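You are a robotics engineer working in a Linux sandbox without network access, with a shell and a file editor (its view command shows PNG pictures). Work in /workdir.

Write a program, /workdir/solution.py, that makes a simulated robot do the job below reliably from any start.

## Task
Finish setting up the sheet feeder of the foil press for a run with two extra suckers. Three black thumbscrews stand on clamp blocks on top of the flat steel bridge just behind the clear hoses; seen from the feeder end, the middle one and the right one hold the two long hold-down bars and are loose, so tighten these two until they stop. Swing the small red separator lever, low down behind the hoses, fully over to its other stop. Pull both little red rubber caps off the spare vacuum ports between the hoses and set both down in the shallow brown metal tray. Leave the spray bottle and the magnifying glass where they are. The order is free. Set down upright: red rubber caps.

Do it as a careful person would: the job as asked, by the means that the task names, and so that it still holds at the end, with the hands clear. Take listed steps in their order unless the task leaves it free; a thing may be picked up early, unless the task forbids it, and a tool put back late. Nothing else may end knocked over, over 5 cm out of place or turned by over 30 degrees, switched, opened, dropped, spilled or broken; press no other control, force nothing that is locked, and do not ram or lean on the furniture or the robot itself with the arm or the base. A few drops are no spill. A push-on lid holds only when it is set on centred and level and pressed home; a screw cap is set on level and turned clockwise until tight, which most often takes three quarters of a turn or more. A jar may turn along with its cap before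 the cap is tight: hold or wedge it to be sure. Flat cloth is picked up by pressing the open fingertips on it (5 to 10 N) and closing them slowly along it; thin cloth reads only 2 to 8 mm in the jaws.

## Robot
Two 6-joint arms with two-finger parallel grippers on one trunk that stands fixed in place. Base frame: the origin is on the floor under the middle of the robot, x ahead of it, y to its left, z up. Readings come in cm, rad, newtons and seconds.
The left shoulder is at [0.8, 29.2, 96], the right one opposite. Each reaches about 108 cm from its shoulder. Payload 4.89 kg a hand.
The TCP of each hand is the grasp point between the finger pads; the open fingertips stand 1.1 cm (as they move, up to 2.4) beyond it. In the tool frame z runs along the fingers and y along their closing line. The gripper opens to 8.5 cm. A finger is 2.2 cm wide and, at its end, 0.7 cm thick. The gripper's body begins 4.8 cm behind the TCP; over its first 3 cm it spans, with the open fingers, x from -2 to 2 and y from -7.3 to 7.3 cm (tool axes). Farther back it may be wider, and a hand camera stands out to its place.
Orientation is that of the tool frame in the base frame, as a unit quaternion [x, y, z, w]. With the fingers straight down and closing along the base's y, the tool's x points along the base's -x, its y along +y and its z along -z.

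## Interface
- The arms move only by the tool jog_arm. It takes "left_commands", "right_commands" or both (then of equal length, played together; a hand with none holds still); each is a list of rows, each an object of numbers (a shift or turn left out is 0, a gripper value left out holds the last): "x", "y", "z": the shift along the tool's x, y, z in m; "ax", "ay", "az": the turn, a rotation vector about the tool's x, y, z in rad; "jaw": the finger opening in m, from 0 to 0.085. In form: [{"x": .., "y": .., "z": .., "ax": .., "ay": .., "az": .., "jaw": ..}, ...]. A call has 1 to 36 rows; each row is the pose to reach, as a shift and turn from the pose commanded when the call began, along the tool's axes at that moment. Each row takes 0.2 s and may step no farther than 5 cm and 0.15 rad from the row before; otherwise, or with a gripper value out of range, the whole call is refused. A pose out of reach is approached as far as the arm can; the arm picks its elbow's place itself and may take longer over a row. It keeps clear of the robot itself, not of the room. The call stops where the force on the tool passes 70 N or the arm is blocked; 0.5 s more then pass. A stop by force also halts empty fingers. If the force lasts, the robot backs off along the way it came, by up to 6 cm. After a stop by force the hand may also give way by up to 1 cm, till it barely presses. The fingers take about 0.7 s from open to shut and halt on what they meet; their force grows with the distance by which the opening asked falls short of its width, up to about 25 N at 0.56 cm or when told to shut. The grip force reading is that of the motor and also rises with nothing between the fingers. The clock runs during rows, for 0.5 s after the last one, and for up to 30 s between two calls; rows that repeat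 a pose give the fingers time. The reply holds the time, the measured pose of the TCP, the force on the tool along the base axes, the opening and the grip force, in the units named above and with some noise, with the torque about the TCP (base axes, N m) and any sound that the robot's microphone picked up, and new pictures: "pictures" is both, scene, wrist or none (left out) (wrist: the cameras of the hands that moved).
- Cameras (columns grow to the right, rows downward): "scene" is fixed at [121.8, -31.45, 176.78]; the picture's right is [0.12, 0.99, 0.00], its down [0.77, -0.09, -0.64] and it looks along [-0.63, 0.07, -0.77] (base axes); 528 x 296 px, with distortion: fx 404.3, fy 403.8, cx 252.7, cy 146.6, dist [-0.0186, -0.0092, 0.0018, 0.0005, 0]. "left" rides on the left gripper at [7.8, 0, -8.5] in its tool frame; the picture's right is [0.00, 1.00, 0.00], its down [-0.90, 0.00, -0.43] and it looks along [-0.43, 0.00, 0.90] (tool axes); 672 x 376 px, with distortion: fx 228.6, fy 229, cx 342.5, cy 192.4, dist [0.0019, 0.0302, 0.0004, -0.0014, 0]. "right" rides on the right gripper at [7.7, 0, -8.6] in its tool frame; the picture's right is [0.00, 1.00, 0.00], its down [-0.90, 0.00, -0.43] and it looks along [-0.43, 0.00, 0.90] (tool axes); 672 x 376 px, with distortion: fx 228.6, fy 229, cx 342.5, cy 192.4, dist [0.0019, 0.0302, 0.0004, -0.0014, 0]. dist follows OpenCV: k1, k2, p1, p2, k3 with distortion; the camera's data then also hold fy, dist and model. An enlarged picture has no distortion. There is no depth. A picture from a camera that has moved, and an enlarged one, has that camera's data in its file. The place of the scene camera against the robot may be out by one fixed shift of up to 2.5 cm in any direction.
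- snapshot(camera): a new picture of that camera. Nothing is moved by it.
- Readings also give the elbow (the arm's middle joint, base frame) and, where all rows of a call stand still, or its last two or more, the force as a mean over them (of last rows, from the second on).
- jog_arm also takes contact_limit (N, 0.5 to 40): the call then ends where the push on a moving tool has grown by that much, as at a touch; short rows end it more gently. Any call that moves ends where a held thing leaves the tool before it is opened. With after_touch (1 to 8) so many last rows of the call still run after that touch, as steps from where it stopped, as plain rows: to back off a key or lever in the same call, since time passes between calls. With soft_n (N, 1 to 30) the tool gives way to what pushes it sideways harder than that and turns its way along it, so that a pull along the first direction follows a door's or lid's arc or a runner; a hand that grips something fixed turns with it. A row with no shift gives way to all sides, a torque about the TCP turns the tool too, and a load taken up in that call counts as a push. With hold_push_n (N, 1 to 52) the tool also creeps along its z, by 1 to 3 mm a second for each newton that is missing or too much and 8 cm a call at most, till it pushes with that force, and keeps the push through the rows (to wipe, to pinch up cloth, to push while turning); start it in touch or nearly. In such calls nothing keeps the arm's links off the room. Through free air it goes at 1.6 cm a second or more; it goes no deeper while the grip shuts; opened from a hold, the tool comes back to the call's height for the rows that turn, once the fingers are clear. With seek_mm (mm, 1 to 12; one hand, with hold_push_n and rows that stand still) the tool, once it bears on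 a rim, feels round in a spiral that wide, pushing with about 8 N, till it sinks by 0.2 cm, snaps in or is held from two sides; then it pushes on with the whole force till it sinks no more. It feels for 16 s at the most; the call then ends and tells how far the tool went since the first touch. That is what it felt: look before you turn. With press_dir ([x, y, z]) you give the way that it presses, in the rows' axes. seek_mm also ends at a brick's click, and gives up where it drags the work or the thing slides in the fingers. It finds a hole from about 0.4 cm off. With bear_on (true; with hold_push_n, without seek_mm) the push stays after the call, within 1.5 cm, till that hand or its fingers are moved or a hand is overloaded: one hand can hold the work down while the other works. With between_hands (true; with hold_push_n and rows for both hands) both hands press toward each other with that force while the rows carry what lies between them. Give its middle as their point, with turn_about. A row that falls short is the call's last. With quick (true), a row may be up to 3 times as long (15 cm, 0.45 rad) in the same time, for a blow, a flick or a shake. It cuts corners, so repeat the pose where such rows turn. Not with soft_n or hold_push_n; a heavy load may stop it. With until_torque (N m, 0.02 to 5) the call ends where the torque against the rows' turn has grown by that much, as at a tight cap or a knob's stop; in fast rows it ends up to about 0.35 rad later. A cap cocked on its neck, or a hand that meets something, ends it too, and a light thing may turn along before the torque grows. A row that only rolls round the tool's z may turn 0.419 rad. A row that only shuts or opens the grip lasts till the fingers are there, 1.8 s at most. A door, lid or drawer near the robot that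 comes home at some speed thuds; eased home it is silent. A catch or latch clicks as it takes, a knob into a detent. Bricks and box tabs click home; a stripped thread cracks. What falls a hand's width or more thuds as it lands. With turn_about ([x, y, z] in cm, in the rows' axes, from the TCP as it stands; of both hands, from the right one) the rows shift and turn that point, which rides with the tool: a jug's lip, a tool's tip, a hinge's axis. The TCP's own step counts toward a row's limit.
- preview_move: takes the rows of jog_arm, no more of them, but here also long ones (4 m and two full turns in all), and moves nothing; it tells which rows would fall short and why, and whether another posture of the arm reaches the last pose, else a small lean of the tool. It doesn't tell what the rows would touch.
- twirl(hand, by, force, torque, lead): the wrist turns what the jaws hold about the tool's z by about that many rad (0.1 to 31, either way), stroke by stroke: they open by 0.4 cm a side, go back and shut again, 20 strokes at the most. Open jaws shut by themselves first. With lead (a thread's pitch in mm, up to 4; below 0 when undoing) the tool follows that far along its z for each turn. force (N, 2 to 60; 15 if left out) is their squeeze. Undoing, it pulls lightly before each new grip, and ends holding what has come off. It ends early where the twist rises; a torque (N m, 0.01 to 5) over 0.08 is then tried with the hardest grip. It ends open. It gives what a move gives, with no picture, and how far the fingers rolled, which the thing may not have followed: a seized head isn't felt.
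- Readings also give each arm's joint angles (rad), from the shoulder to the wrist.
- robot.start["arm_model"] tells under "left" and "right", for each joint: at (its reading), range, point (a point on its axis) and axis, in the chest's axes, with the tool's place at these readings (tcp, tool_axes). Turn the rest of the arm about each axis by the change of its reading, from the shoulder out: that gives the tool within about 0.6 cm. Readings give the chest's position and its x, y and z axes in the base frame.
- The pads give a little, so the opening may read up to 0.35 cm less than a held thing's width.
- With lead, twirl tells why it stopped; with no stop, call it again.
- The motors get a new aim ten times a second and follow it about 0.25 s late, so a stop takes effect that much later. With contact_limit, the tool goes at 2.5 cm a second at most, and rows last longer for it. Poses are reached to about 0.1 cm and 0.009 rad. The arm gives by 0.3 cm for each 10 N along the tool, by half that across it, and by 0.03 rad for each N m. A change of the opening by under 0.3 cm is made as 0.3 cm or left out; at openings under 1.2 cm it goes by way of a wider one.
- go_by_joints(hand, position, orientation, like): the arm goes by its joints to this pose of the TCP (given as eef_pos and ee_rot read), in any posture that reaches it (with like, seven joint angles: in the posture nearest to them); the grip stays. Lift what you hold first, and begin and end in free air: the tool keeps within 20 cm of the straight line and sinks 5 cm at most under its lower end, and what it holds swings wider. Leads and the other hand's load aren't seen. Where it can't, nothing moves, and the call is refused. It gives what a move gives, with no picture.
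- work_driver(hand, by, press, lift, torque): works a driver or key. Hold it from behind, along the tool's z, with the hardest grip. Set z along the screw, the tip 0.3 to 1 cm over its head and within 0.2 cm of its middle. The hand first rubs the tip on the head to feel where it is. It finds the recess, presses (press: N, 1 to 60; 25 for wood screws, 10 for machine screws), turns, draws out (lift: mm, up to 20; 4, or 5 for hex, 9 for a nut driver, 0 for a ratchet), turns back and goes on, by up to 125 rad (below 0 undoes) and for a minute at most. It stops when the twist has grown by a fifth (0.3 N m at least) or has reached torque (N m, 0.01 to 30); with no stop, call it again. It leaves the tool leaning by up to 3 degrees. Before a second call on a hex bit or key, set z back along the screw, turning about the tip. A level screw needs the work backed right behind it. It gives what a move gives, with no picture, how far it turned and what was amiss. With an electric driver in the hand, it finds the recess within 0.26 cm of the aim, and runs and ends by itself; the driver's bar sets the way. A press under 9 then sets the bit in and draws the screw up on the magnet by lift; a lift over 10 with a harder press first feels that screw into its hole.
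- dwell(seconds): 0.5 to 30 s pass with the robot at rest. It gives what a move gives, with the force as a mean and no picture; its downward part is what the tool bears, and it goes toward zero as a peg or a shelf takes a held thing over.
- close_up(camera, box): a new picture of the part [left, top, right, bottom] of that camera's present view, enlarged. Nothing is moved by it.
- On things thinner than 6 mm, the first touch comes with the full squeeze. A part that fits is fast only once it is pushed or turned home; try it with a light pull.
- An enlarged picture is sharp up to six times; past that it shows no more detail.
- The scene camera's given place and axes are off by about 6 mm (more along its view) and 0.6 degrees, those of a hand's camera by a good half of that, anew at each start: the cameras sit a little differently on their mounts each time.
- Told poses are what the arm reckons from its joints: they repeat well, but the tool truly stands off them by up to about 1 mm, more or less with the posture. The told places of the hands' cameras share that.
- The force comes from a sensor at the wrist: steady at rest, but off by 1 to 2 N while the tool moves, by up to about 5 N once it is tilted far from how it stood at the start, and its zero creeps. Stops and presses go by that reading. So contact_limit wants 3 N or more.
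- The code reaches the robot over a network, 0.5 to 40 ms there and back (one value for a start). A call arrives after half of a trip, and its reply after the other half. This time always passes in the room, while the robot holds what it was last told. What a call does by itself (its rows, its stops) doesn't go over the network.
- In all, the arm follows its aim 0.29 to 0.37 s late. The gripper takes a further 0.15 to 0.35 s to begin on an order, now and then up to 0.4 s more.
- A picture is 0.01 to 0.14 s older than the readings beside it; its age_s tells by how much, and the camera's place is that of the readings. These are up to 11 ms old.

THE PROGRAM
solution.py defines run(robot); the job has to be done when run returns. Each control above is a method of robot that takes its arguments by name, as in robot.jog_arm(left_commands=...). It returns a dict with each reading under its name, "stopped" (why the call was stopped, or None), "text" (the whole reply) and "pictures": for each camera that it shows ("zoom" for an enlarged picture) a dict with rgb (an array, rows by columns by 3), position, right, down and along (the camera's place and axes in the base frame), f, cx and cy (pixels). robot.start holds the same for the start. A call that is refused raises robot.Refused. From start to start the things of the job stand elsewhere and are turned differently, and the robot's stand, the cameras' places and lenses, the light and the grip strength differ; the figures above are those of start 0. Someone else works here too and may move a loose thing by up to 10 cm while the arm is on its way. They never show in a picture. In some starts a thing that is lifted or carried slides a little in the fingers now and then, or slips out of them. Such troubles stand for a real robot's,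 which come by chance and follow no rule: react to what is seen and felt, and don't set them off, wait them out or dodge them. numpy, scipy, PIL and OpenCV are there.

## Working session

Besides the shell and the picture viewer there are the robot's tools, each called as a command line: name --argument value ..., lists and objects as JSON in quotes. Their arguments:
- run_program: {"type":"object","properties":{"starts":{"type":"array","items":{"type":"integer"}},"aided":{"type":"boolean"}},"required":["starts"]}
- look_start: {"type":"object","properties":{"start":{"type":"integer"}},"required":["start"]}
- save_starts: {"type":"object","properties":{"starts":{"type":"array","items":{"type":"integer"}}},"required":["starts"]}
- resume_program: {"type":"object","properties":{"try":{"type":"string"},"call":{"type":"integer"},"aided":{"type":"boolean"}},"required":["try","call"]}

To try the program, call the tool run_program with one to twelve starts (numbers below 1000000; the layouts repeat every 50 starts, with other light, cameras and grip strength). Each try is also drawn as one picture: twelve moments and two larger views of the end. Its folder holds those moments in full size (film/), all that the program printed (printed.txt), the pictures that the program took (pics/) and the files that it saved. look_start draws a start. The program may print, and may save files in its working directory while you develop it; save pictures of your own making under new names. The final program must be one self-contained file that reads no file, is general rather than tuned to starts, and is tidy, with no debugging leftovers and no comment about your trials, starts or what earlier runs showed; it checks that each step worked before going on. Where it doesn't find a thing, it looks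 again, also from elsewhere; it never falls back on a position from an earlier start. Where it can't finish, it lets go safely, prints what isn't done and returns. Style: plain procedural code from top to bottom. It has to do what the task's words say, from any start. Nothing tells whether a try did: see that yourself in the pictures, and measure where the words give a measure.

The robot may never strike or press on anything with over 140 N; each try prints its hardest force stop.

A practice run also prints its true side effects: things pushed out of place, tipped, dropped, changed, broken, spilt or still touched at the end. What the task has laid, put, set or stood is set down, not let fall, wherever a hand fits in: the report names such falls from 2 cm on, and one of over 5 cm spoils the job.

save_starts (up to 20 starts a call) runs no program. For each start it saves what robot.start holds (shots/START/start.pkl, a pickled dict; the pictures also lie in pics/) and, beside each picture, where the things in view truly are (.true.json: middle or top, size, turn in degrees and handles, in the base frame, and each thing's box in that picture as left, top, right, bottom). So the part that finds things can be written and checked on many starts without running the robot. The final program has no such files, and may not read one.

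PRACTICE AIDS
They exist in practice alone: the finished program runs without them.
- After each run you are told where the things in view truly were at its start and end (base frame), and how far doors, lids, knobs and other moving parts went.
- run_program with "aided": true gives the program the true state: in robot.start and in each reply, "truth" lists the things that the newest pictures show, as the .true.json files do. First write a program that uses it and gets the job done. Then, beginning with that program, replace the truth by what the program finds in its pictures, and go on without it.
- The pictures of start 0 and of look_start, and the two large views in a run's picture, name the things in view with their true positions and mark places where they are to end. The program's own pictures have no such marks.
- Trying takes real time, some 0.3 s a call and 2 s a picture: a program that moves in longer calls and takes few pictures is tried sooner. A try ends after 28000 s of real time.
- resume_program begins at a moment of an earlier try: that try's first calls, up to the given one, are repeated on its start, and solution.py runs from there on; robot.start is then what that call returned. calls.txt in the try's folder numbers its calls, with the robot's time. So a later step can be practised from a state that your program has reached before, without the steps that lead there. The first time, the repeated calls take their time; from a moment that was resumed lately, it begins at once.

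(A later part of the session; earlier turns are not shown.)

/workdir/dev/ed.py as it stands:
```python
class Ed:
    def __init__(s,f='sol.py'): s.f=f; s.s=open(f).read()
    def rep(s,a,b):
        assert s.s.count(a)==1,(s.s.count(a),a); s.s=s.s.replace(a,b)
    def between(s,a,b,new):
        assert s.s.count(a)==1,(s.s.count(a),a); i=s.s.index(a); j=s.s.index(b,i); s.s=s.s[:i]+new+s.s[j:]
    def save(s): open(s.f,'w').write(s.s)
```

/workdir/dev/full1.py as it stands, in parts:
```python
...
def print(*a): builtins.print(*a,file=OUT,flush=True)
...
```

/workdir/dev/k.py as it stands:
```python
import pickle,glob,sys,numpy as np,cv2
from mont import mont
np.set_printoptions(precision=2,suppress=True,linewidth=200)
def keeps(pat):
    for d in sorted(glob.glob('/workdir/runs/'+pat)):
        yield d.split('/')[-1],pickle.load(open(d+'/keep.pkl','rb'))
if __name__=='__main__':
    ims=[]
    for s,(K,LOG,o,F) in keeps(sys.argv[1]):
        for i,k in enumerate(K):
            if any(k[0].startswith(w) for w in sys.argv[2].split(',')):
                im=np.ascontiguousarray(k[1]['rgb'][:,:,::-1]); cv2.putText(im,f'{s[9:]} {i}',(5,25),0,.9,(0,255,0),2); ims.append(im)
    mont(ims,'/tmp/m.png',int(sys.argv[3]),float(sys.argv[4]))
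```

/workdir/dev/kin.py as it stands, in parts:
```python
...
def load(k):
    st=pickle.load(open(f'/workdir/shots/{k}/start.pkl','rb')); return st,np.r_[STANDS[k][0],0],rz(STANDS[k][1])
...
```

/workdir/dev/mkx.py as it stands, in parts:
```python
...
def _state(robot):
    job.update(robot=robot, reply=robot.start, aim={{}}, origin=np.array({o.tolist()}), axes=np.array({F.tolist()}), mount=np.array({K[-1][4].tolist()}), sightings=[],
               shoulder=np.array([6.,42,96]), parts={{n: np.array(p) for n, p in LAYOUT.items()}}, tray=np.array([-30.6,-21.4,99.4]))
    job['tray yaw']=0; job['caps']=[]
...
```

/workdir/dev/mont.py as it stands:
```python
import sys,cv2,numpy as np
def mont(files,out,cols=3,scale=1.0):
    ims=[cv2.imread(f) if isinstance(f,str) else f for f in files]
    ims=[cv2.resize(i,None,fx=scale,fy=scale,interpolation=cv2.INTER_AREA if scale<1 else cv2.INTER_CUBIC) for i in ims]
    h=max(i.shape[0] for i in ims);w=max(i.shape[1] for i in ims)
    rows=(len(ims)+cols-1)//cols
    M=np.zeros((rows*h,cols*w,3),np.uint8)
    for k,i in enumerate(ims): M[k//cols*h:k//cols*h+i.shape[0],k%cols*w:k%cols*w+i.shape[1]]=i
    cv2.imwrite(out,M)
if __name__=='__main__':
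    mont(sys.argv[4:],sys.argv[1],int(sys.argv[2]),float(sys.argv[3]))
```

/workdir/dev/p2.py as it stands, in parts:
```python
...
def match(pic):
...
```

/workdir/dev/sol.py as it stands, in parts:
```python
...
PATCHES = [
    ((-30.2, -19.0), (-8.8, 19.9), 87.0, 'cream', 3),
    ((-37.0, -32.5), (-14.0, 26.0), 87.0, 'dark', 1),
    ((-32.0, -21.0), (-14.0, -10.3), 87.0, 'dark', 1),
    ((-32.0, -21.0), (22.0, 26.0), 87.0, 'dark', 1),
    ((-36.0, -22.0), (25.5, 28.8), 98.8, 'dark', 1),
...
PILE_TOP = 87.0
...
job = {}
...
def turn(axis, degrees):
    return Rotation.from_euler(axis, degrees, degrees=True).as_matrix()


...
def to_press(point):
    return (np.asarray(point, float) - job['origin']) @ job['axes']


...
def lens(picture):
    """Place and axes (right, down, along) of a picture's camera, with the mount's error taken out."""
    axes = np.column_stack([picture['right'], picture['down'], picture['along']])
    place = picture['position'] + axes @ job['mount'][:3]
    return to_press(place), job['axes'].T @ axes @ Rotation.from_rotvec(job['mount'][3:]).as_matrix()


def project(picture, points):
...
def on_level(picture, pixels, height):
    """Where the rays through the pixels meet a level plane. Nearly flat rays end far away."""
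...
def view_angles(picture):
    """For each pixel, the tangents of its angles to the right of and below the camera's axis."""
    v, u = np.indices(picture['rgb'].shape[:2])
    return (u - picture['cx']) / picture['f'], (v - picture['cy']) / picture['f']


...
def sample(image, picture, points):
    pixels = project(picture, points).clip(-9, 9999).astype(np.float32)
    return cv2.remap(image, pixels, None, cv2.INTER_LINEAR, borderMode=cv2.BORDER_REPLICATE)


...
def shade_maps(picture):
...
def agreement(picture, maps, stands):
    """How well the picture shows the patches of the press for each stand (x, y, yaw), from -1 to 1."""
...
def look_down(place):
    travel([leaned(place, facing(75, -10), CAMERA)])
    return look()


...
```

View /tmp/m.png

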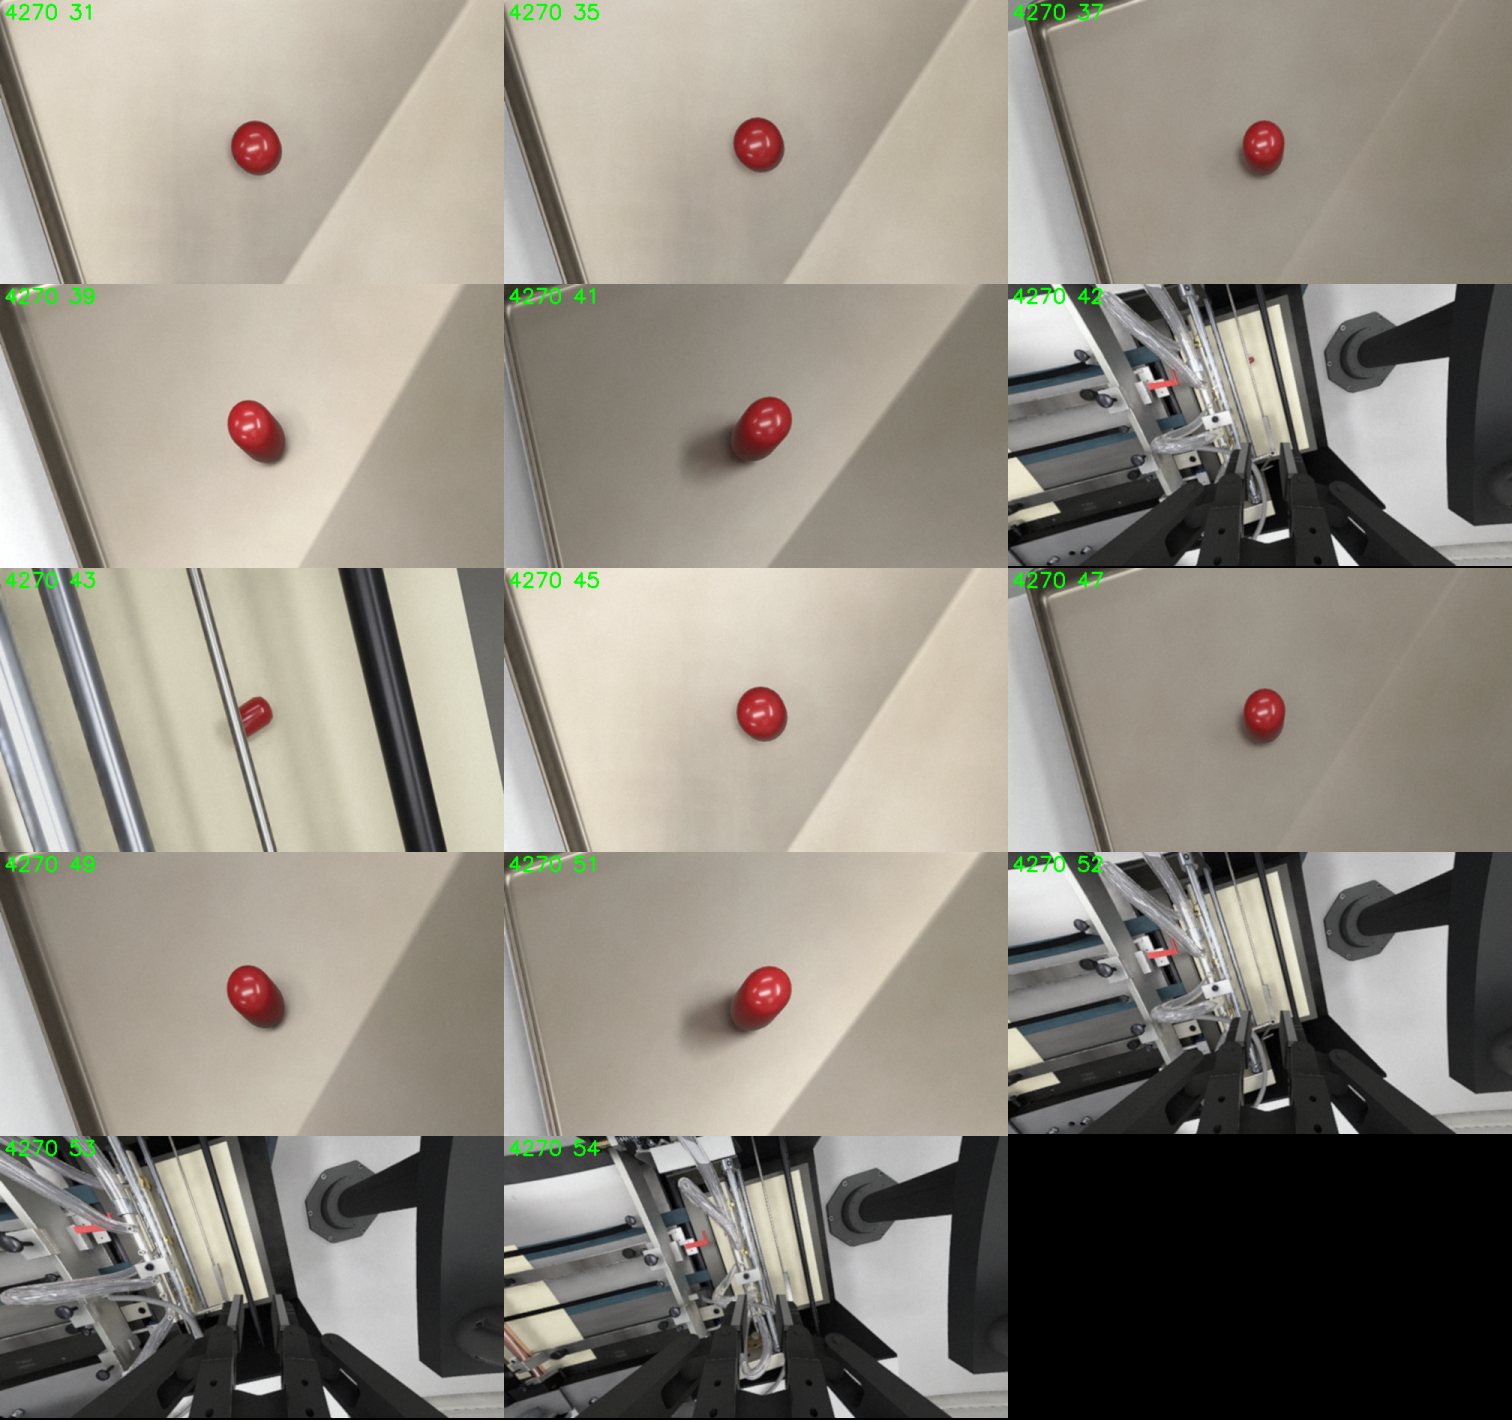

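View /workdir/runs/032_start4270/film.png

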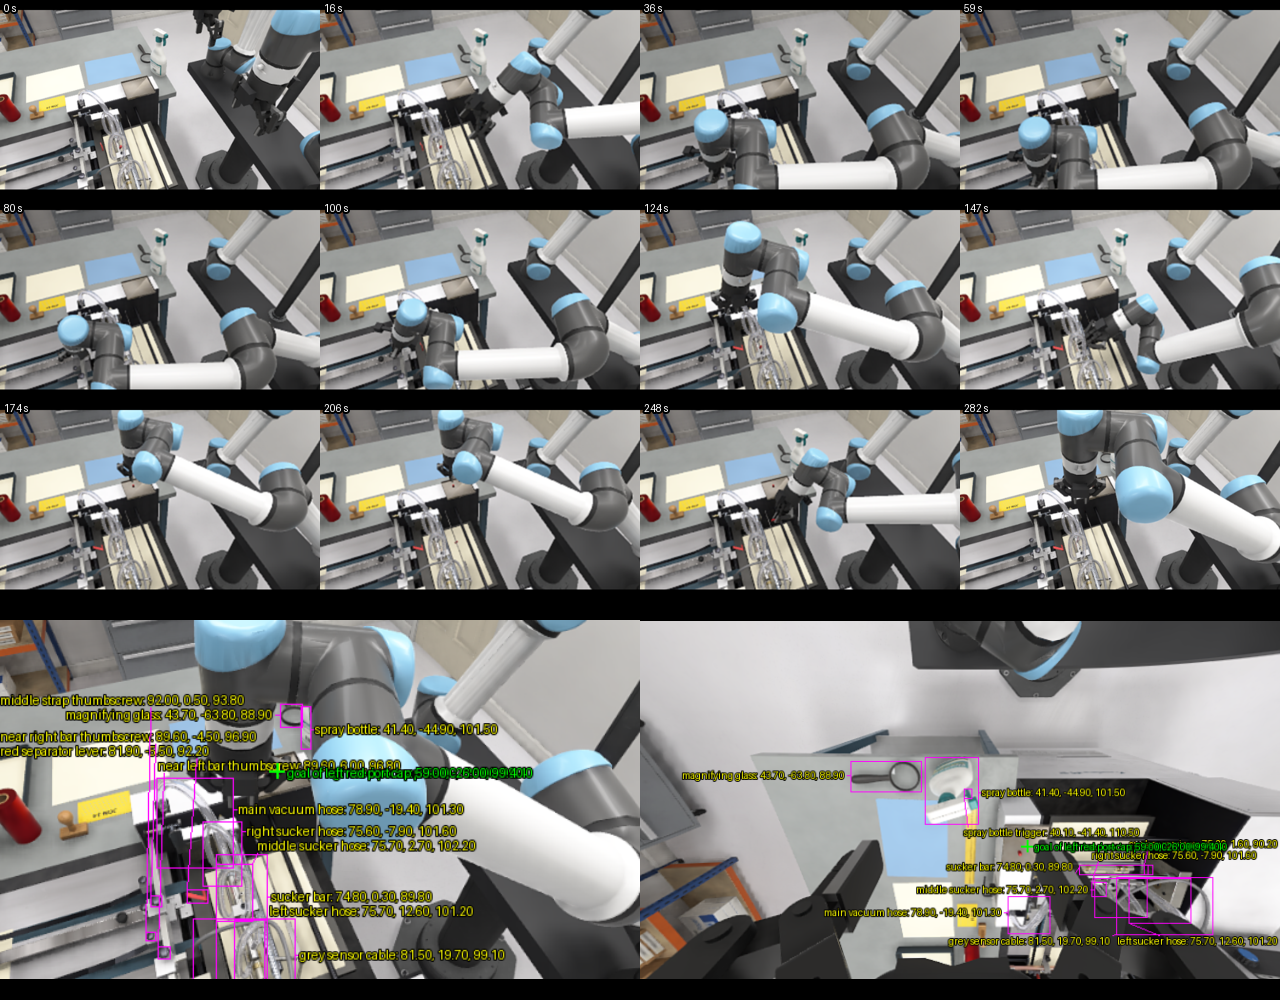

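```bash
cd /workdir/runs; ls 032_start4270 032_start4270/film; tail -5 032_start4270/calls.txt | cut -c1-200; grep -h "left the tool" */log.txt | cut -c1-130; grep -l "left the tool" */log.txt; cat /workdir/dev/mkx.py
```

```text
032_start4270:
calls.txt
film
film.png
keep.pkl
log.txt
pics
printed.txt
solution.py

032_start4270/film:
00_0s.png
01_16s.png
02_36s.png
03_59s.png
04_80s.png
05_100s.png
06_124s.png
07_147s.png
08_174s.png
09_206s.png
10_248s.png
11_282s.png
170 277.3 s jog_arm
171 278.1 s jog_arm
172 279.6 s jog_arm
173 280.5 s jog_arm
174 282.2 s jog_arm
tray    t148.1 at [-30.6  -15.54 113.39] err [ 0.   -0.04 -0.01] F [-0.5  1.1 -0.2] T [-0.13 -0.06  0.02] w 0.0 30.0 heard: thud, 
put_in_tray          t160.2 [-25.67  -3.79 103.99] F [ 0.4 -1.1  0.1] T [0.11 0.09 0.07] w 0.0 16.0 heard: thud stopped in row 4 (
pinch_loose/stand_up/settle_caps t272.9 [-29.63 -23.53 104.45] F [0.2 1.1 0.4] T [-0.14  0.04 -0.03] w 0.0 20.3 stopped in row 3 (
pinch_loose/stand_up/settle_caps t766.1 [-25.06 -25.69 104.83] F [-0.7  0.3 -1.2] T [-0.04 -0.11 -0.02] w 0.0 18.0 stopped in row 
pinch_loose/stand_up/settle_caps t795.1 [-25.09 -25.76 104.78] F [-1.1 -0.2 -1.1] T [ 0.01 -0.18 -0.04] w 0.0 20.6 stopped in row 
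pinch_loose/stand_up/settle_caps t511.1 [-33.95 -18.65 104.84] F [-0.7  0.3 -0.5] T [-0.06 -0.1  -0.01] w 0.0 20.4 stopped in row 
pinch_loose/stand_up/settle_caps t336.9 [-30.09 -22.34 104.59] F [-0.   0.4 -0.1] T [-0.07  0.02 -0.02] w 0.0 19.8 stopped in row 
clear_of_hoses/pull_cap t197.1 [-24.96  -5.65 104.27] F [-0.8  0.9 -1. ] T [-0.16 -0.05 -0.01] w 0.0 19.7 heard: thud stopped in r
clear_of_hoses/fetch_from_pile/set t249.6 [-24.81  -8.98 104.44] F [-0.7  0.2 -0.3] T [-0.07 -0.03  0.03] w 0.0 20.2 heard: thud, 
011_start321/log.txt
016_start1206/log.txt
019_start1100/log.txt
021_start1422/log.txt
023_start1100/log.txt
024_start1100/log.txt
032_start4270/log.txt
import sys,pickle,numpy as np
K,LOG,o,F=pickle.load(open(f'/workdir/runs/{sys.argv[1]}/keep.pkl','rb'))
state=f'''
def _state(robot):
    job.update(robot=robot, reply=robot.start, aim={{}}, origin=np.array({o.tolist()}), axes=np.array({F.tolist()}), mount=np.array({K[-1][4].tolist()}), sightings=[],
               shoulder=np.array([6.,42,96]), parts={{n: np.array(p) for n, p in LAYOUT.items()}}, tray=np.array([-30.6,-21.4,99.4]))
    job['tray yaw']=0; job['caps']=[]
def adjust(): pass
'''
open('/workdir/solution.py','w').write(open('sol.py').read()+open('hook.py').read()+state+open(sys.argv[2]).read())
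```

```bash
cd /workdir/dev; cat > x5.py <<'E'
def _run(robot):
    _state(robot)
    for place in ((-25,-12,122),(-33,-12,120),(-40,-8,122),(-20,-12,122),(-40,5,122),(-30,20,124)):
        look_down(place)
        for t in job['reply'].get('truth') or []:
            if 'left red' in t['name']: print(place, to_press(t['centre']))
E
python mkx.py 032_start4270 x5.py
```

```text
(no output)
```

resume_program --try "032_start4270" --call 173 --aided true

```text
start 4270: the program ran to its end; ended at 295 s after 12 calls; force stops 0; side effects: port left/cap was dropped, not set down; left red port cap was let fall 14 cm into its place; picture: runs/033_start4270/film.png
truly, at the start (base frame, cm): near left bar thumbscrew middle [89.6, 6.0, 96.8], turned to 60.0 degrees (shut 0.0, open 120.0); red separator lever middle [81.0, -5.5, 92.6], turned to 0.0 degrees (shut 0.0, open 40.0); near right bar thumbscrew middle [89.6, -4.5, 96.9], turned to 60.0 degrees (shut 0.0, open 120.0); right red port cap middle [74.0, 0.3, 98.2], turned -91.0 degrees; shallow parts tray top [59.0, -26.0, 99.4], turned -90.0 degrees; spray bottle middle [41.4, -44.9, 101.5], turned -70.0 degrees; magnifying glass middle [43.7, -63.8, 88.9], turned 93.0 degrees; spray bottle trigger middle [40.1, -41.4, 110.5], turned to -0.0 degrees (shut 0.0, open 20.0); shallow parts tray middle [59.0, -26.0, 99.7], turned -90.0 degrees; left sucker hose middle [75.7, 12.6, 101.2]; middle sucker hose middle [75.7, 2.7, 102.2]
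truly, at the end (base frame, cm): near left bar thumbscrew middle [89.6, 6.0, 96.8], turned to -0.0 degrees (shut 0.0, open 120.0); red separator lever middle [81.9, -5.5, 92.2], turned to 40.0 degrees (shut 0.0, open 40.0); near right bar thumbscrew middle [89.6, -4.5, 96.9], turned to -0.0 degrees (shut 0.0, open 120.0); shallow parts tray top [59.0, -26.0, 99.4], turned -90.0 degrees; spray bottle middle [41.4, -44.9, 101.5], turned -70.0 degrees; magnifying glass middle [43.7, -63.8, 88.9], turned 93.0 degrees; left sucker hose middle [75.7, 12.6, 101.2]; grey sensor cable middle [81.5, 19.7, 99.1]; middle sucker hose middle [75.7, 2.7, 102.2]; spray bottle trigger middle [40.1, -41.4, 110.5], turned to -0.0 degrees (shut 0.0, open 20.0); blue suction knob middle [87.3, 32.1, 107.2], turned to 0.0 degrees (shut -120.0, open 120.0); spare clamp thumbscrew middle [89.6, 18.2, 96.9], turned to 0.0 degrees (shut 0.0, open 120.0); sucker carriage middle [75.2, 1.6, 90.2], slid to -0.0 (shut 0.0, open 5.0); right sucker hose middle [75.6, -7.9, 101.6]; blank cream card middle [69.4, 0.8, 87.0], its own corners [[58.7, 15.6, 87.0], [59.1, -14.1, 87.0], [80.1, -13.9, 87.0], [79.7, 15.8, 87.0]], 100% lying open; blank cream card middle [69.4, 0.9, 87.0], its own corners [[58.8, 15.6, 87.0], [59.1, -14.1, 87.0], [80.1, -13.9, 87.0], [79.8, 15.8, 87.0]], 100% lying open
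truly, parts that move: near left bar thumbscrew turns from 0 (shut) to 120 (open) degrees: 60 at the start, -0 to 60 on the way, -0 at the end; red separator lever turns from 0 (shut) to 40 (open) degrees: 0 at the start, 0 to 40 on the way, 40 at the end; near right bar thumbscrew turns from 0 (shut) to 120 (open) degrees: 60 at the start, -0 to 60 on the way, -0 at the end; spray bottle trigger turns from 0 (shut) to 20 (open) degrees: -0 at the start, -0 to -0 on the way, -0 at the end; sucker carriage slides from 0 (shut) to 50 (open) mm: -0 at the start, -0 to -0 on the way, -0 at the end; sucker bar slides from 0 (shut) to 8 (open) mm: -0.2 at the start, -0.2 to -0.2 on the way, -0.2 at the end; pile table slides from 0 (shut) to -100 (open) mm: -0 at the start, -0 to -0 on the way, -0 at the end; middle strap thumbscrew turns from 0 (shut) to 120 (open) degrees: 0 at the start, 0 to 0 on the way, 0 at the end
```

```bash
cd /workdir/dev; python k.py 033_start4270 "look/look_down" 2 1.1; cat ../runs/033_start4270/log.txt | cut -c1-140 | head -20
```

```text
look_down            t281.9 [-23.43  -6.01 112.33] F [-0.3 -0.1 -0.5] T [-0.02 -0.03  0.02] w 2.21 0.0
      * right red port cap [-28.9 -22.6 100.2] {'tilt': 1, 'yaw': 179.0}
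      * shallow parts tray [-30.7 -21.4  99.7] {'tilt': 1, 'yaw': -90.0}
look_down            t284.1 [-31.34  -6.   110.24] F [ 0.7 -0.7 -0.1] T [ 0.1   0.09 -0.01] w 2.21 0.1
      * right red port cap [-28.9 -22.6 100.2] {'tilt': 1, 'yaw': 179.0}
      * shallow parts tray [-30.7 -21.4  99.7] {'tilt': 1, 'yaw': -90.0}
look_down            t286.2 [-38.34  -1.99 112.28] F [ 0.8 -0.6  0. ] T [ 0.08  0.11 -0.02] w 2.21 0.1
      * right red port cap [-28.9 -22.6 100.2] {'tilt': 1, 'yaw': 179.0}
      * shallow parts tray [-30.7 -21.4  99.7] {'tilt': 1, 'yaw': -90.0}
look_down            t288.9 [-18.31  -6.21 112.22] F [-0.9 -0.2 -0.5] T [-0.   -0.12  0.04] w 2.21 0.1
      * right red port cap [-28.9 -22.6 100.2] {'tilt': 1, 'yaw': 179.0}
      * shallow parts tray [-30.7 -21.4  99.7] {'tilt': 1, 'yaw': -90.0}
look_down            t291.8 [-38.3   11.1  112.25] F [-0.1 -1.  -0.2] T [ 0.12 -0.02  0.  ] w 2.21 0.1
      * right red port cap [-28.9 -22.6 100.2] {'tilt': 1, 'yaw': 179.0}
look_down            t294.4 [-28.47  26.03 114.29] F [-0.5 -0.9 -0.8] T [ 0.08 -0.08  0.01] w 2.21 0.1
      * right red port cap [-28.9 -22.6 100.2] {'tilt': 1, 'yaw': 179.0}
```

View /tmp/m.png

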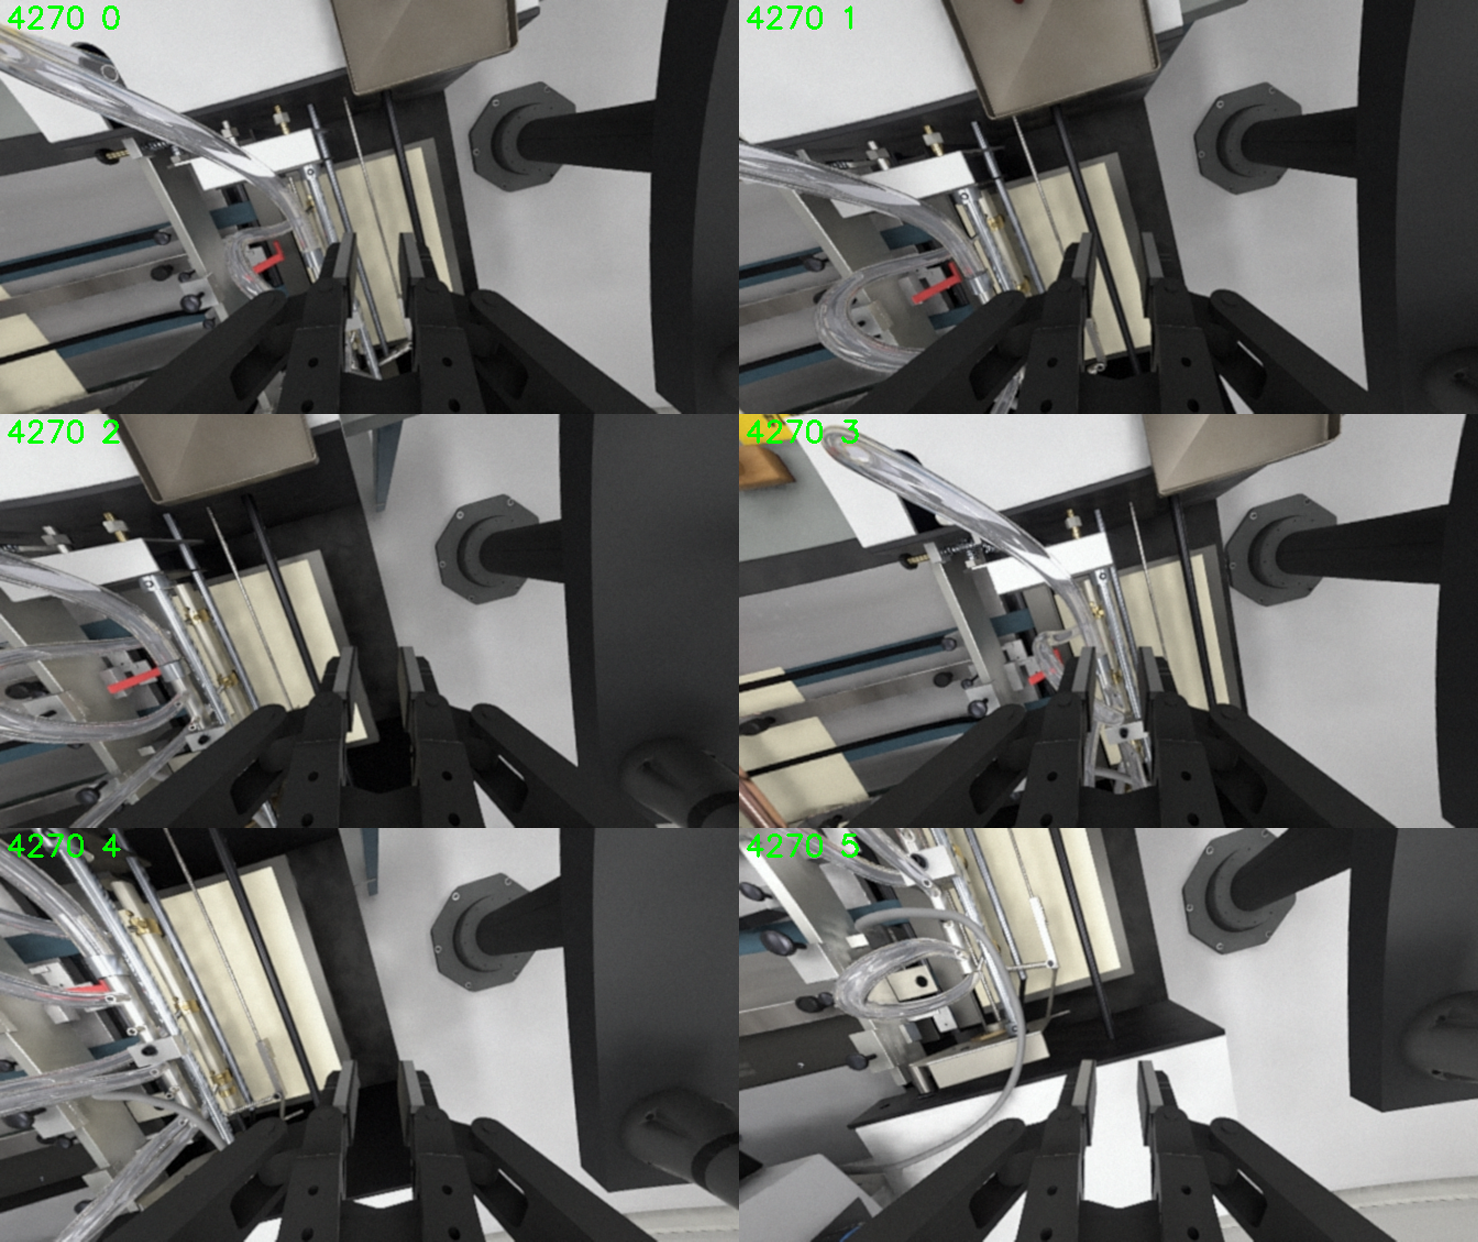

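```bash
cd /workdir/dev; cat > mg.py <<'E'
import re,glob,sys,collections,numpy as np
S=collections.defaultdict(list)
for d in sorted(sum((glob.glob('/workdir/runs/'+p) for p in sys.argv[1:]),[])):
    try: L=open(d+'/log.txt').read().split('\n')
    except: continue
    n=d.split('start')[-1]
    for l in L:
        m=re.match(r'\s*> match_outline (\S+).* at \[(.*?)\] #(\d+) ([\d.]+) off \[(.*?)\]',l)
        if m:
            p=np.array(m[2].split(),float); off=np.linalg.norm(np.array(m[5].split(),float))
            part='loose' if 'loose' in m[1] else 'lever' if p[2]<93 else 'cap' if p[0]<-12 else 'knob'
            S[part,m[1][:22]].append((float(m[4]),n)); 
            if 'from' in m[1] and 'loose' not in m[1]: S[part,'-offset'].append((-round(off,2),n))
        m=re.match(r'\s*> match_tray \(([\d.]+), (-?[\d.]+)',l)
        if m: S['tray',m[1]].append((float(m[2]),n))
        m=re.match(r'\s*> match_press \((\w+)',l)
        if m: S['press',''].append((float(m[1]=='True'),n))
for k,v in sorted(S.items()): v.sort(); print(k,len(v),[(float(a),b) for a,b in v[:5]],v[len(v)//2][0])
E
python mg.py '026*' '031*' '032*'; cat > mp.py <<'E'
import sol,numpy as np,sys
from sol import *
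from k import keeps
res=[]
for pat in sys.argv[1:]:
  for s,(K,LOG,o,F) in keeps(pat):
    r=[]
    for k in K:
        if k[0].startswith('look/find_press'):
            job.update(origin=o,axes=F,mount=np.zeros(6))
            grid=(np.indices((7,7,5)).reshape(3,-1).T-(3,3,2))*0.4
            r.append(round(float(agreement(k[1],shade_maps(k[1]),grid).max()),2))
    res.append((r[-1],r,s[9:]))
print([(r,s) for _,r,s in sorted(res)[:8]]); print(sorted((r[0],s) for _,r,s in res)[:8])
E
python mp.py '026*' '031*' '032*'
```

```text
('cap', '-offset') 67 [(-1.44, '3520'), (-1.41, '3520'), (-1.41, '3520'), (-0.14, '2488'), (-0.12, '2113')] -0.09
('cap', 'sight/measure_parts') 96 [(0.51, '3612'), (0.51, '3612'), (0.52, '3612'), (0.54, '3520'), (0.54, '3612')] 0.68
('cap', 'sight/sight_from/pull_') 67 [(0.0, '3520'), (0.0, '3520'), (0.0, '3520'), (0.66, '2251'), (0.66, '2418')] 0.72
('knob', '-offset') 69 [(-0.14, '2302'), (-0.14, '2488'), (-0.14, '4456'), (-0.13, '2206'), (-0.13, '4300')] -0.07
('knob', 'sight/measure_parts') 192 [(0.53, '2058'), (0.54, '4512'), (0.55, '2000'), (0.55, '3520'), (0.55, '3612')] 0.71
('knob', 'sight/sight_from/tight') 69 [(0.26, '2488'), (0.27, '2488'), (0.28, '2251'), (0.28, '2583'), (0.29, '2302')] 0.48
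('lever', '-offset') 64 [(-0.16, '2206'), (-0.14, '4404'), (-0.13, '2353'), (-0.12, '2154'), (-0.12, '3628')] -0.03
('lever', 'sight/measure_parts') 96 [(0.69, '3419'), (0.69, '3612'), (0.69, '3612'), (0.7, '2000'), (0.7, '2527')] 0.73
('lever', 'sight/sight_from/swing') 64 [(0.65, '3219'), (0.65, '3419'), (0.66, '2353'), (0.66, '2527'), (0.66, '3419')] 0.71
('loose', 'loose_caps/fetch_from_') 3 [(0.63, '4270'), (0.64, '3520'), (0.64, '3520')] 0.64
('loose', 'loose_caps/survey_tray') 116 [(0.07, '2000'), (0.07, '2527'), (0.07, '2527'), (0.08, '2000'), (0.09, '2000')] 0.76
('press', '') 68 [(0.0, '2000'), (0.0, '2000'), (0.0, '4219'), (0.0, '4219'), (1.0, '2000')] 1.0
('tray', '1.0') 64 [(0.27, '2058'), (0.28, '2488'), (0.29, '2488'), (0.29, '3520'), (0.3, '2302')] 0.5
('tray', '15.0') 108 [(0.29, '3612'), (0.29, '3612'), (0.35, '3612'), (0.36, '3612'), (0.49, '3612')] 0.66
[([0.62, 0.23, 0.77, 0.69], '4219'), ([0.71, 0.72], '4110'), ([0.74, 0.79], '2418'), ([0.82, 0.79], '2488'), ([0.83, 0.79], '2488'), ([0.78, 0.16, 0.81, 0.81], '2000'), ([0.77, 0.82], '4404'), ([0.78, 0.82], '3219')]
[(0.62, '4219'), (0.71, '4110'), (0.72, '2527'), (0.72, '3628'), (0.72, '4351'), (0.73, '2302'), (0.73, '2353'), (0.73, '2353')]
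```

```bash
cd /workdir/dev; cat > mp2.py <<'E'
import sol,numpy as np,sys,cv2
from sol import *
from k import keeps
from mont import mont
ims=[]
for pat in sys.argv[1:]:
  for s,(K,LOG,o,F) in keeps(pat):
    for k in [k for k in K if k[0].startswith('look/find_press')][-1:]:
            job.update(origin=o,axes=F,mount=np.zeros(6)); m=shade_maps(k[1]); per=[]
            im=np.ascontiguousarray(k[1]['rgb'][:,:,::-1]); 
            for *ranges,height,shade,weight in PATCHES:
                x, y = (a.ravel() for a in np.meshgrid(*(np.linspace(a, b, int((b - a) / 2.5) + 2) for a, b in ranges)))
                P=np.dstack(np.broadcast_arrays(x[None],y[None],height)); per.append(round(float(sample(m[shade],k[1],P).mean()),2))
                for u in project(k[1],P)[0]: cv2.circle(im,tuple(int(a) for a in u),1,(0,0,255),-1)
            print(s,per); ims+=[im,cv2.cvtColor(np.uint8(127+127*m['cream']),cv2.COLOR_GRAY2BGR)]
mont(ims,'/tmp/m.png',2,0.9)
E
python mp2.py 032_start4219 032_start4110 026_start2418; grep -h "sight_from/tight" ../runs/0{26,31,32}*/log.txt | grep match_out | awk '{print $(NF-4), $(NF-5)}' | head -0; for d in 026_start2488 026_start2251 026_start2583 026_start2302; do grep "match_outline sight/sight_from/tight" ../runs/$d/log.txt | sed 's/.*at//' ; done
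```

```text
032_start4219 [0.36, 0.67, 0.98, 0.87, 0.85, 0.55, 0.87]
032_start4110 [0.38, 0.66, 0.92, 1.0, 0.84, 0.78, 0.86]
026_start2418 [0.6, 0.78, 0.72, 1.0, 1.0, 0.69, 0.47]
 [ 0.01 10.51 97.08] #0 0.61 off [0.06 0.13] 0.1s
 [ 0.02 -0.   97.18] #0 0.26 off [0.08 0.08] 0.1s
 [ 0.02 -0.   97.18] #0 0.44 off [ 0.   -0.03] 0.0s
 [-0.02 10.48 97.03] #0 0.48 off [0.05 0.06] 0.1s
 [-0.01  0.02 97.16] #0 0.28 off [ 0.   -0.08] 0.2s
 [-0.01  0.02 97.16] #0 0.45 off [-0.02 -0.06] 0.1s
 [-0.02 10.5  97.05] #0 0.52 off [0.   0.08] 0.1s
 [ 0.02 -0.   97.18] #0 0.28 off [-0.05 -0.06] 0.1s
 [ 0.02 -0.   97.18] #0 0.46 off [-0.03 -0.03] 0.1s
 [-0.02 10.49 97.07] #0 0.56 off [0.14 0.03] 0.1s
 [-0.01  0.02 97.16] #0 0.29 off [ 0.06 -0.03] 0.1s
 [-0.01  0.02 97.16] #0 0.45 off [ 0.06 -0.02] 0.1s
```

View /tmp/m.png

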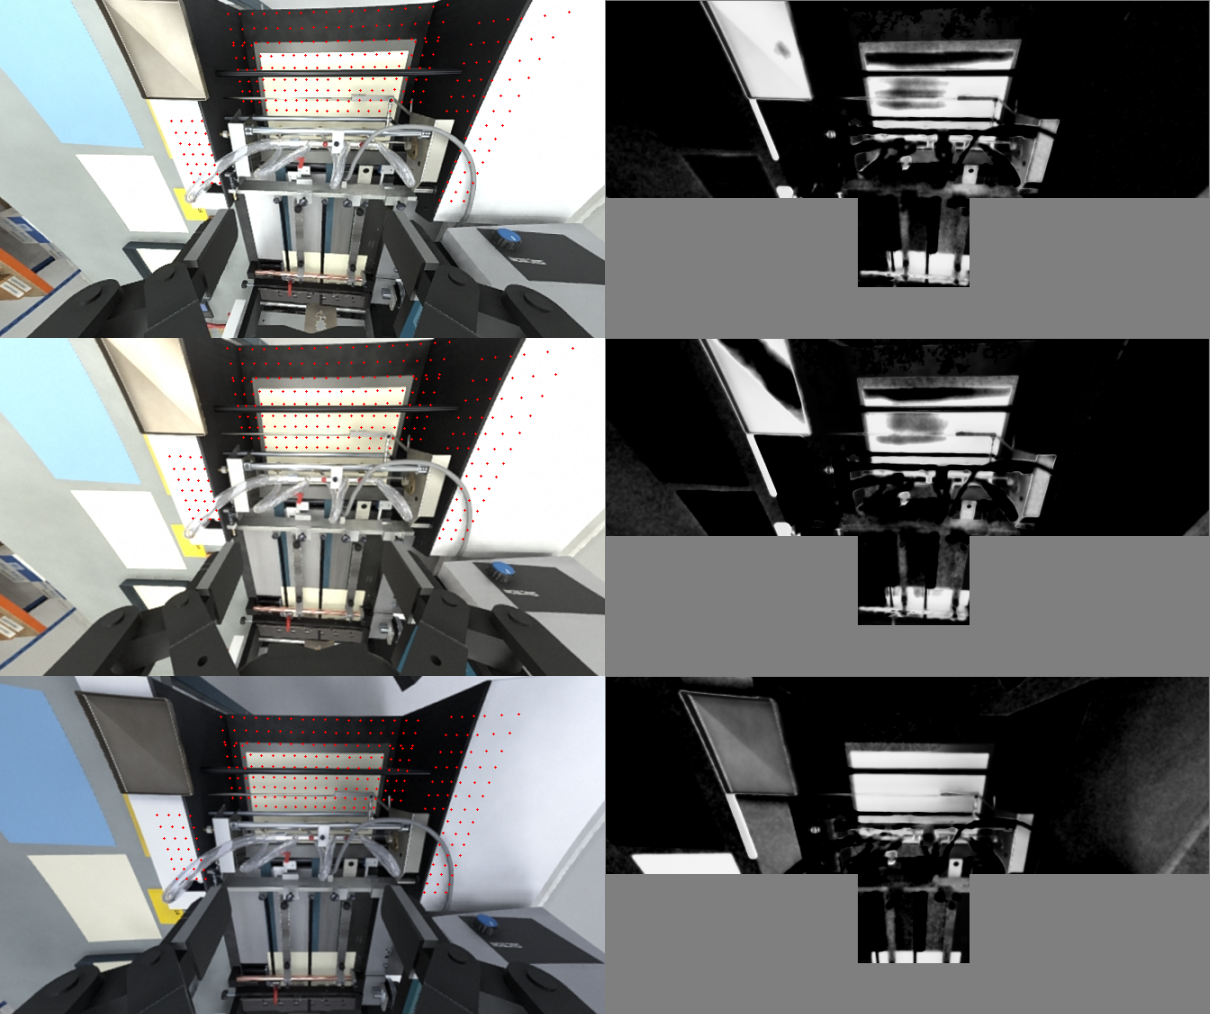

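```bash
cd /workdir/dev; cat > mp3.py <<'E'
import sol,numpy as np,sys,cv2,pickle,glob
from sol import *
from multiprocessing import Pool
cv2.setNumThreads(1)
np.set_printoptions(precision=2,suppress=True,linewidth=200)
D=[];seen=set()
for d in sorted(glob.glob('/workdir/runs/0[123]*'))[::-1]:
    try: K,LOG,o,F=pickle.load(open(d+'/keep.pkl','rb'))
    except: continue
    s=d.split('start')[-1]; P=[k[1] for k in K if k[0].startswith('look/find_press')]
    if not P or s in seen: continue
    seen.add(s); D+=[(s,i,i==len(P)-1,p,o,F) for i,p in enumerate(P)]
base=sol.shade_maps
def maps_of(p,var):
    m=base(p)
    if var:
        rgb=cv2.GaussianBlur(p['rgb'].astype(np.float32),(0,0),1.0); vis=m['light']!=0
        m['cream']=np.where(vis&(rgb[...,:2].min(2)>245),np.maximum(m['cream'],var),m['cream']).astype(np.float32)
    return m
def one(a):
    j,gain=a; s,i,last,p,o,F=D[j]; p=dict(p); p['rgb']=np.uint8(np.clip(p['rgb']*gain,0,255)); out=[]
    for var in (0,0.4,0.7):
        job.update(origin=o,axes=F,mount=np.zeros(6)); maps=maps_of(p,var)
        v,u=np.nonzero(maps['cream']>0.3)
        if len(u)<50: out.append((0,0)); continue
        spots=on_level(p,np.column_stack([u,v]),PILE_TOP)[:,:2]; spots=spots[np.linalg.norm(spots-lens(p)[0][:2],axis=1)<120]
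        spots=np.unique(np.round(spots/3),axis=0)*3; spots=spots[::len(spots)//500+1]; pile=np.mean(PATCHES[0][:2],axis=1)
        st0=np.vstack([np.column_stack([spots-turn('z',y)[:2,:2]@pile,np.full(len(spots),y)]) for y in range(-177,180,6)])
        grid=np.indices((7,7,7)).reshape(3,-1).T-3; sc0=agreement(p,maps,st0); r=[]
        for false in (0,1):
            bad=lambda st:(np.hypot(st[:,0],st[:,1])>9)|(abs(st[:,2])>20)
            st,sc=st0,sc0
            for step in (1,.5,.25):
                if false: sc=np.where(bad(st),sc,-9)
                b=st[np.argmax(sc)]; top=sc.max(); st=b+grid*[step,step,2*step]; sc=agreement(p,maps,st)
            r.append(top if false or not bad(b[None])[0] else -top)
        out.append(r)
    return s,i,last,gain,np.array(out)
if __name__=='__main__':
    print(len(D)); J=[(j,1.0) for j in range(len(D))]+[(j,g) for j in range(0,len(D)) if D[j][0] in ('4219','4110','2000','2418','4351','4404','2488','3612','2527','3628') for g in (0.6,1.15,1.35)]
    R=Pool(2).map(one,J); pickle.dump(R,open('/tmp/mp3.pkl','wb'))
    for g in (1.0,0.6,1.15,1.35):
        for last in (False,True):
            A=np.array([r[4] for r in R if r[3]==g and r[2]==last])
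            for v in range(3): print(g,last,v,len(A),'T',np.sort(A[:,v,0])[:6],'F',np.sort(A[:,v,1])[-4:])
E
time python mp3.py
```

```text
104
1.0 False 0 54 T [-0.13  0.22  0.62  0.66  0.67  0.7 ] F [0.65 0.65 0.66 0.66]
1.0 False 1 54 T [-0.16  0.22  0.66  0.67  0.69  0.7 ] F [0.65 0.65 0.66 0.66]
1.0 False 2 54 T [-0.27 -0.2   0.66  0.67  0.7   0.7 ] F [0.65 0.66 0.66 0.66]
1.0 True 0 50 T [0.64 0.7  0.71 0.78 0.78 0.8 ] F [0.66 0.67 0.67 0.68]
1.0 True 1 50 T [0.78 0.78 0.78 0.8  0.8  0.81] F [0.66 0.67 0.67 0.68]
1.0 True 2 50 T [0.78 0.78 0.8  0.81 0.81 0.81] F [0.66 0.67 0.67 0.68]
0.6 False 0 14 T [-0.13  0.22  0.62  0.71  0.71  0.72] F [0.61 0.61 0.63 0.66]
0.6 False 1 14 T [-0.13  0.22  0.62  0.71  0.71  0.72] F [0.61 0.61 0.63 0.66]
0.6 False 2 14 T [-0.13  0.22  0.62  0.71  0.71  0.72] F [0.61 0.61 0.63 0.66]
0.6 True 0 10 T [0.64 0.72 0.78 0.78 0.81 0.81] F [0.64 0.64 0.65 0.67]
0.6 True 1 10 T [0.64 0.72 0.78 0.78 0.81 0.81] F [0.64 0.64 0.65 0.67]
0.6 True 2 10 T [0.64 0.72 0.78 0.78 0.81 0.81] F [0.64 0.64 0.65 0.67]
1.15 False 0 14 T [-0.11  0.13  0.35  0.47  0.52  0.63] F [0.54 0.58 0.61 0.63]
1.15 False 1 14 T [-0.19 -0.18  0.6   0.64  0.68  0.68] F [0.56 0.61 0.63 0.63]
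1.15 False 2 14 T [-0.27 -0.26  0.65  0.68  0.69  0.7 ] F [0.6  0.61 0.63 0.65]
1.15 True 0 10 T [0.39 0.45 0.71 0.78 0.78 0.81] F [0.61 0.63 0.65 0.67]
1.15 True 1 10 T [0.68 0.73 0.78 0.78 0.78 0.82] F [0.63 0.65 0.65 0.67]
1.15 True 2 10 T [0.75 0.78 0.78 0.8  0.8  0.83] F [0.64 0.65 0.65 0.67]
1.35 False 0 14 T [-0.28 -0.12 -0.07  0.32  0.35  0.35] F [0.31 0.45 0.49 0.57]
1.35 False 1 14 T [-0.19 -0.19  0.55  0.57  0.57  0.59] F [0.5  0.51 0.53 0.57]
1.35 False 2 14 T [-0.27 -0.26  0.61  0.62  0.63  0.64] F [0.54 0.58 0.59 0.59]
1.35 True 0 10 T [0.3  0.38 0.41 0.48 0.56 0.61] F [0.51 0.52 0.54 0.56]
1.35 True 1 10 T [0.64 0.67 0.69 0.71 0.72 0.76] F [0.54 0.56 0.57 0.61]
1.35 True 2 10 T [0.73 0.74 0.76 0.77 0.78 0.78] F [0.58 0.62 0.63 0.64]
real	5m15.200s
user	6m35.752s
sys	3m1.671s
```

```bash
cd /workdir/dev; python - <<'E'
from ed import Ed
e=Ed()
e.rep("""def shade_maps(picture):
""","""def shade_maps(picture):
    \"\"\"How cream, light and dark each pixel is, from -1 to 1. What is burnt out to white may be cream too.\"\"\"
""")
e.rep("""    x, y = view_angles(picture)
    past_fingers = (y < 0.12)""","""    cream[(rgb[..., :2].min(2) > 249) & (cream < 0.7)] = 0.7
    x, y = view_angles(picture)
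    past_fingers = (y < 0.12)""")
e.save()
E
cat sol.py hook.py > ../solution.py; python mp.py '032*'; awk 'length>120' sol.py
```

```text
[([0.73, 0.23, 0.81, 0.8], '4219'), ([0.77, 0.82], '4404'), ([0.75, 0.83], '4110'), ([0.72, 0.86], '4351'), ([0.77, 0.86], '3612'), ([0.77, 0.86], '4008'), ([0.8, 0.86], '4163'), ([0.76, 0.87], '4059')]
[(0.72, '4351'), (0.73, '4219'), (0.75, '4110'), (0.76, '4059'), (0.77, '3612'), (0.77, '4008'), (0.77, '4404'), (0.77, '4512')]
```

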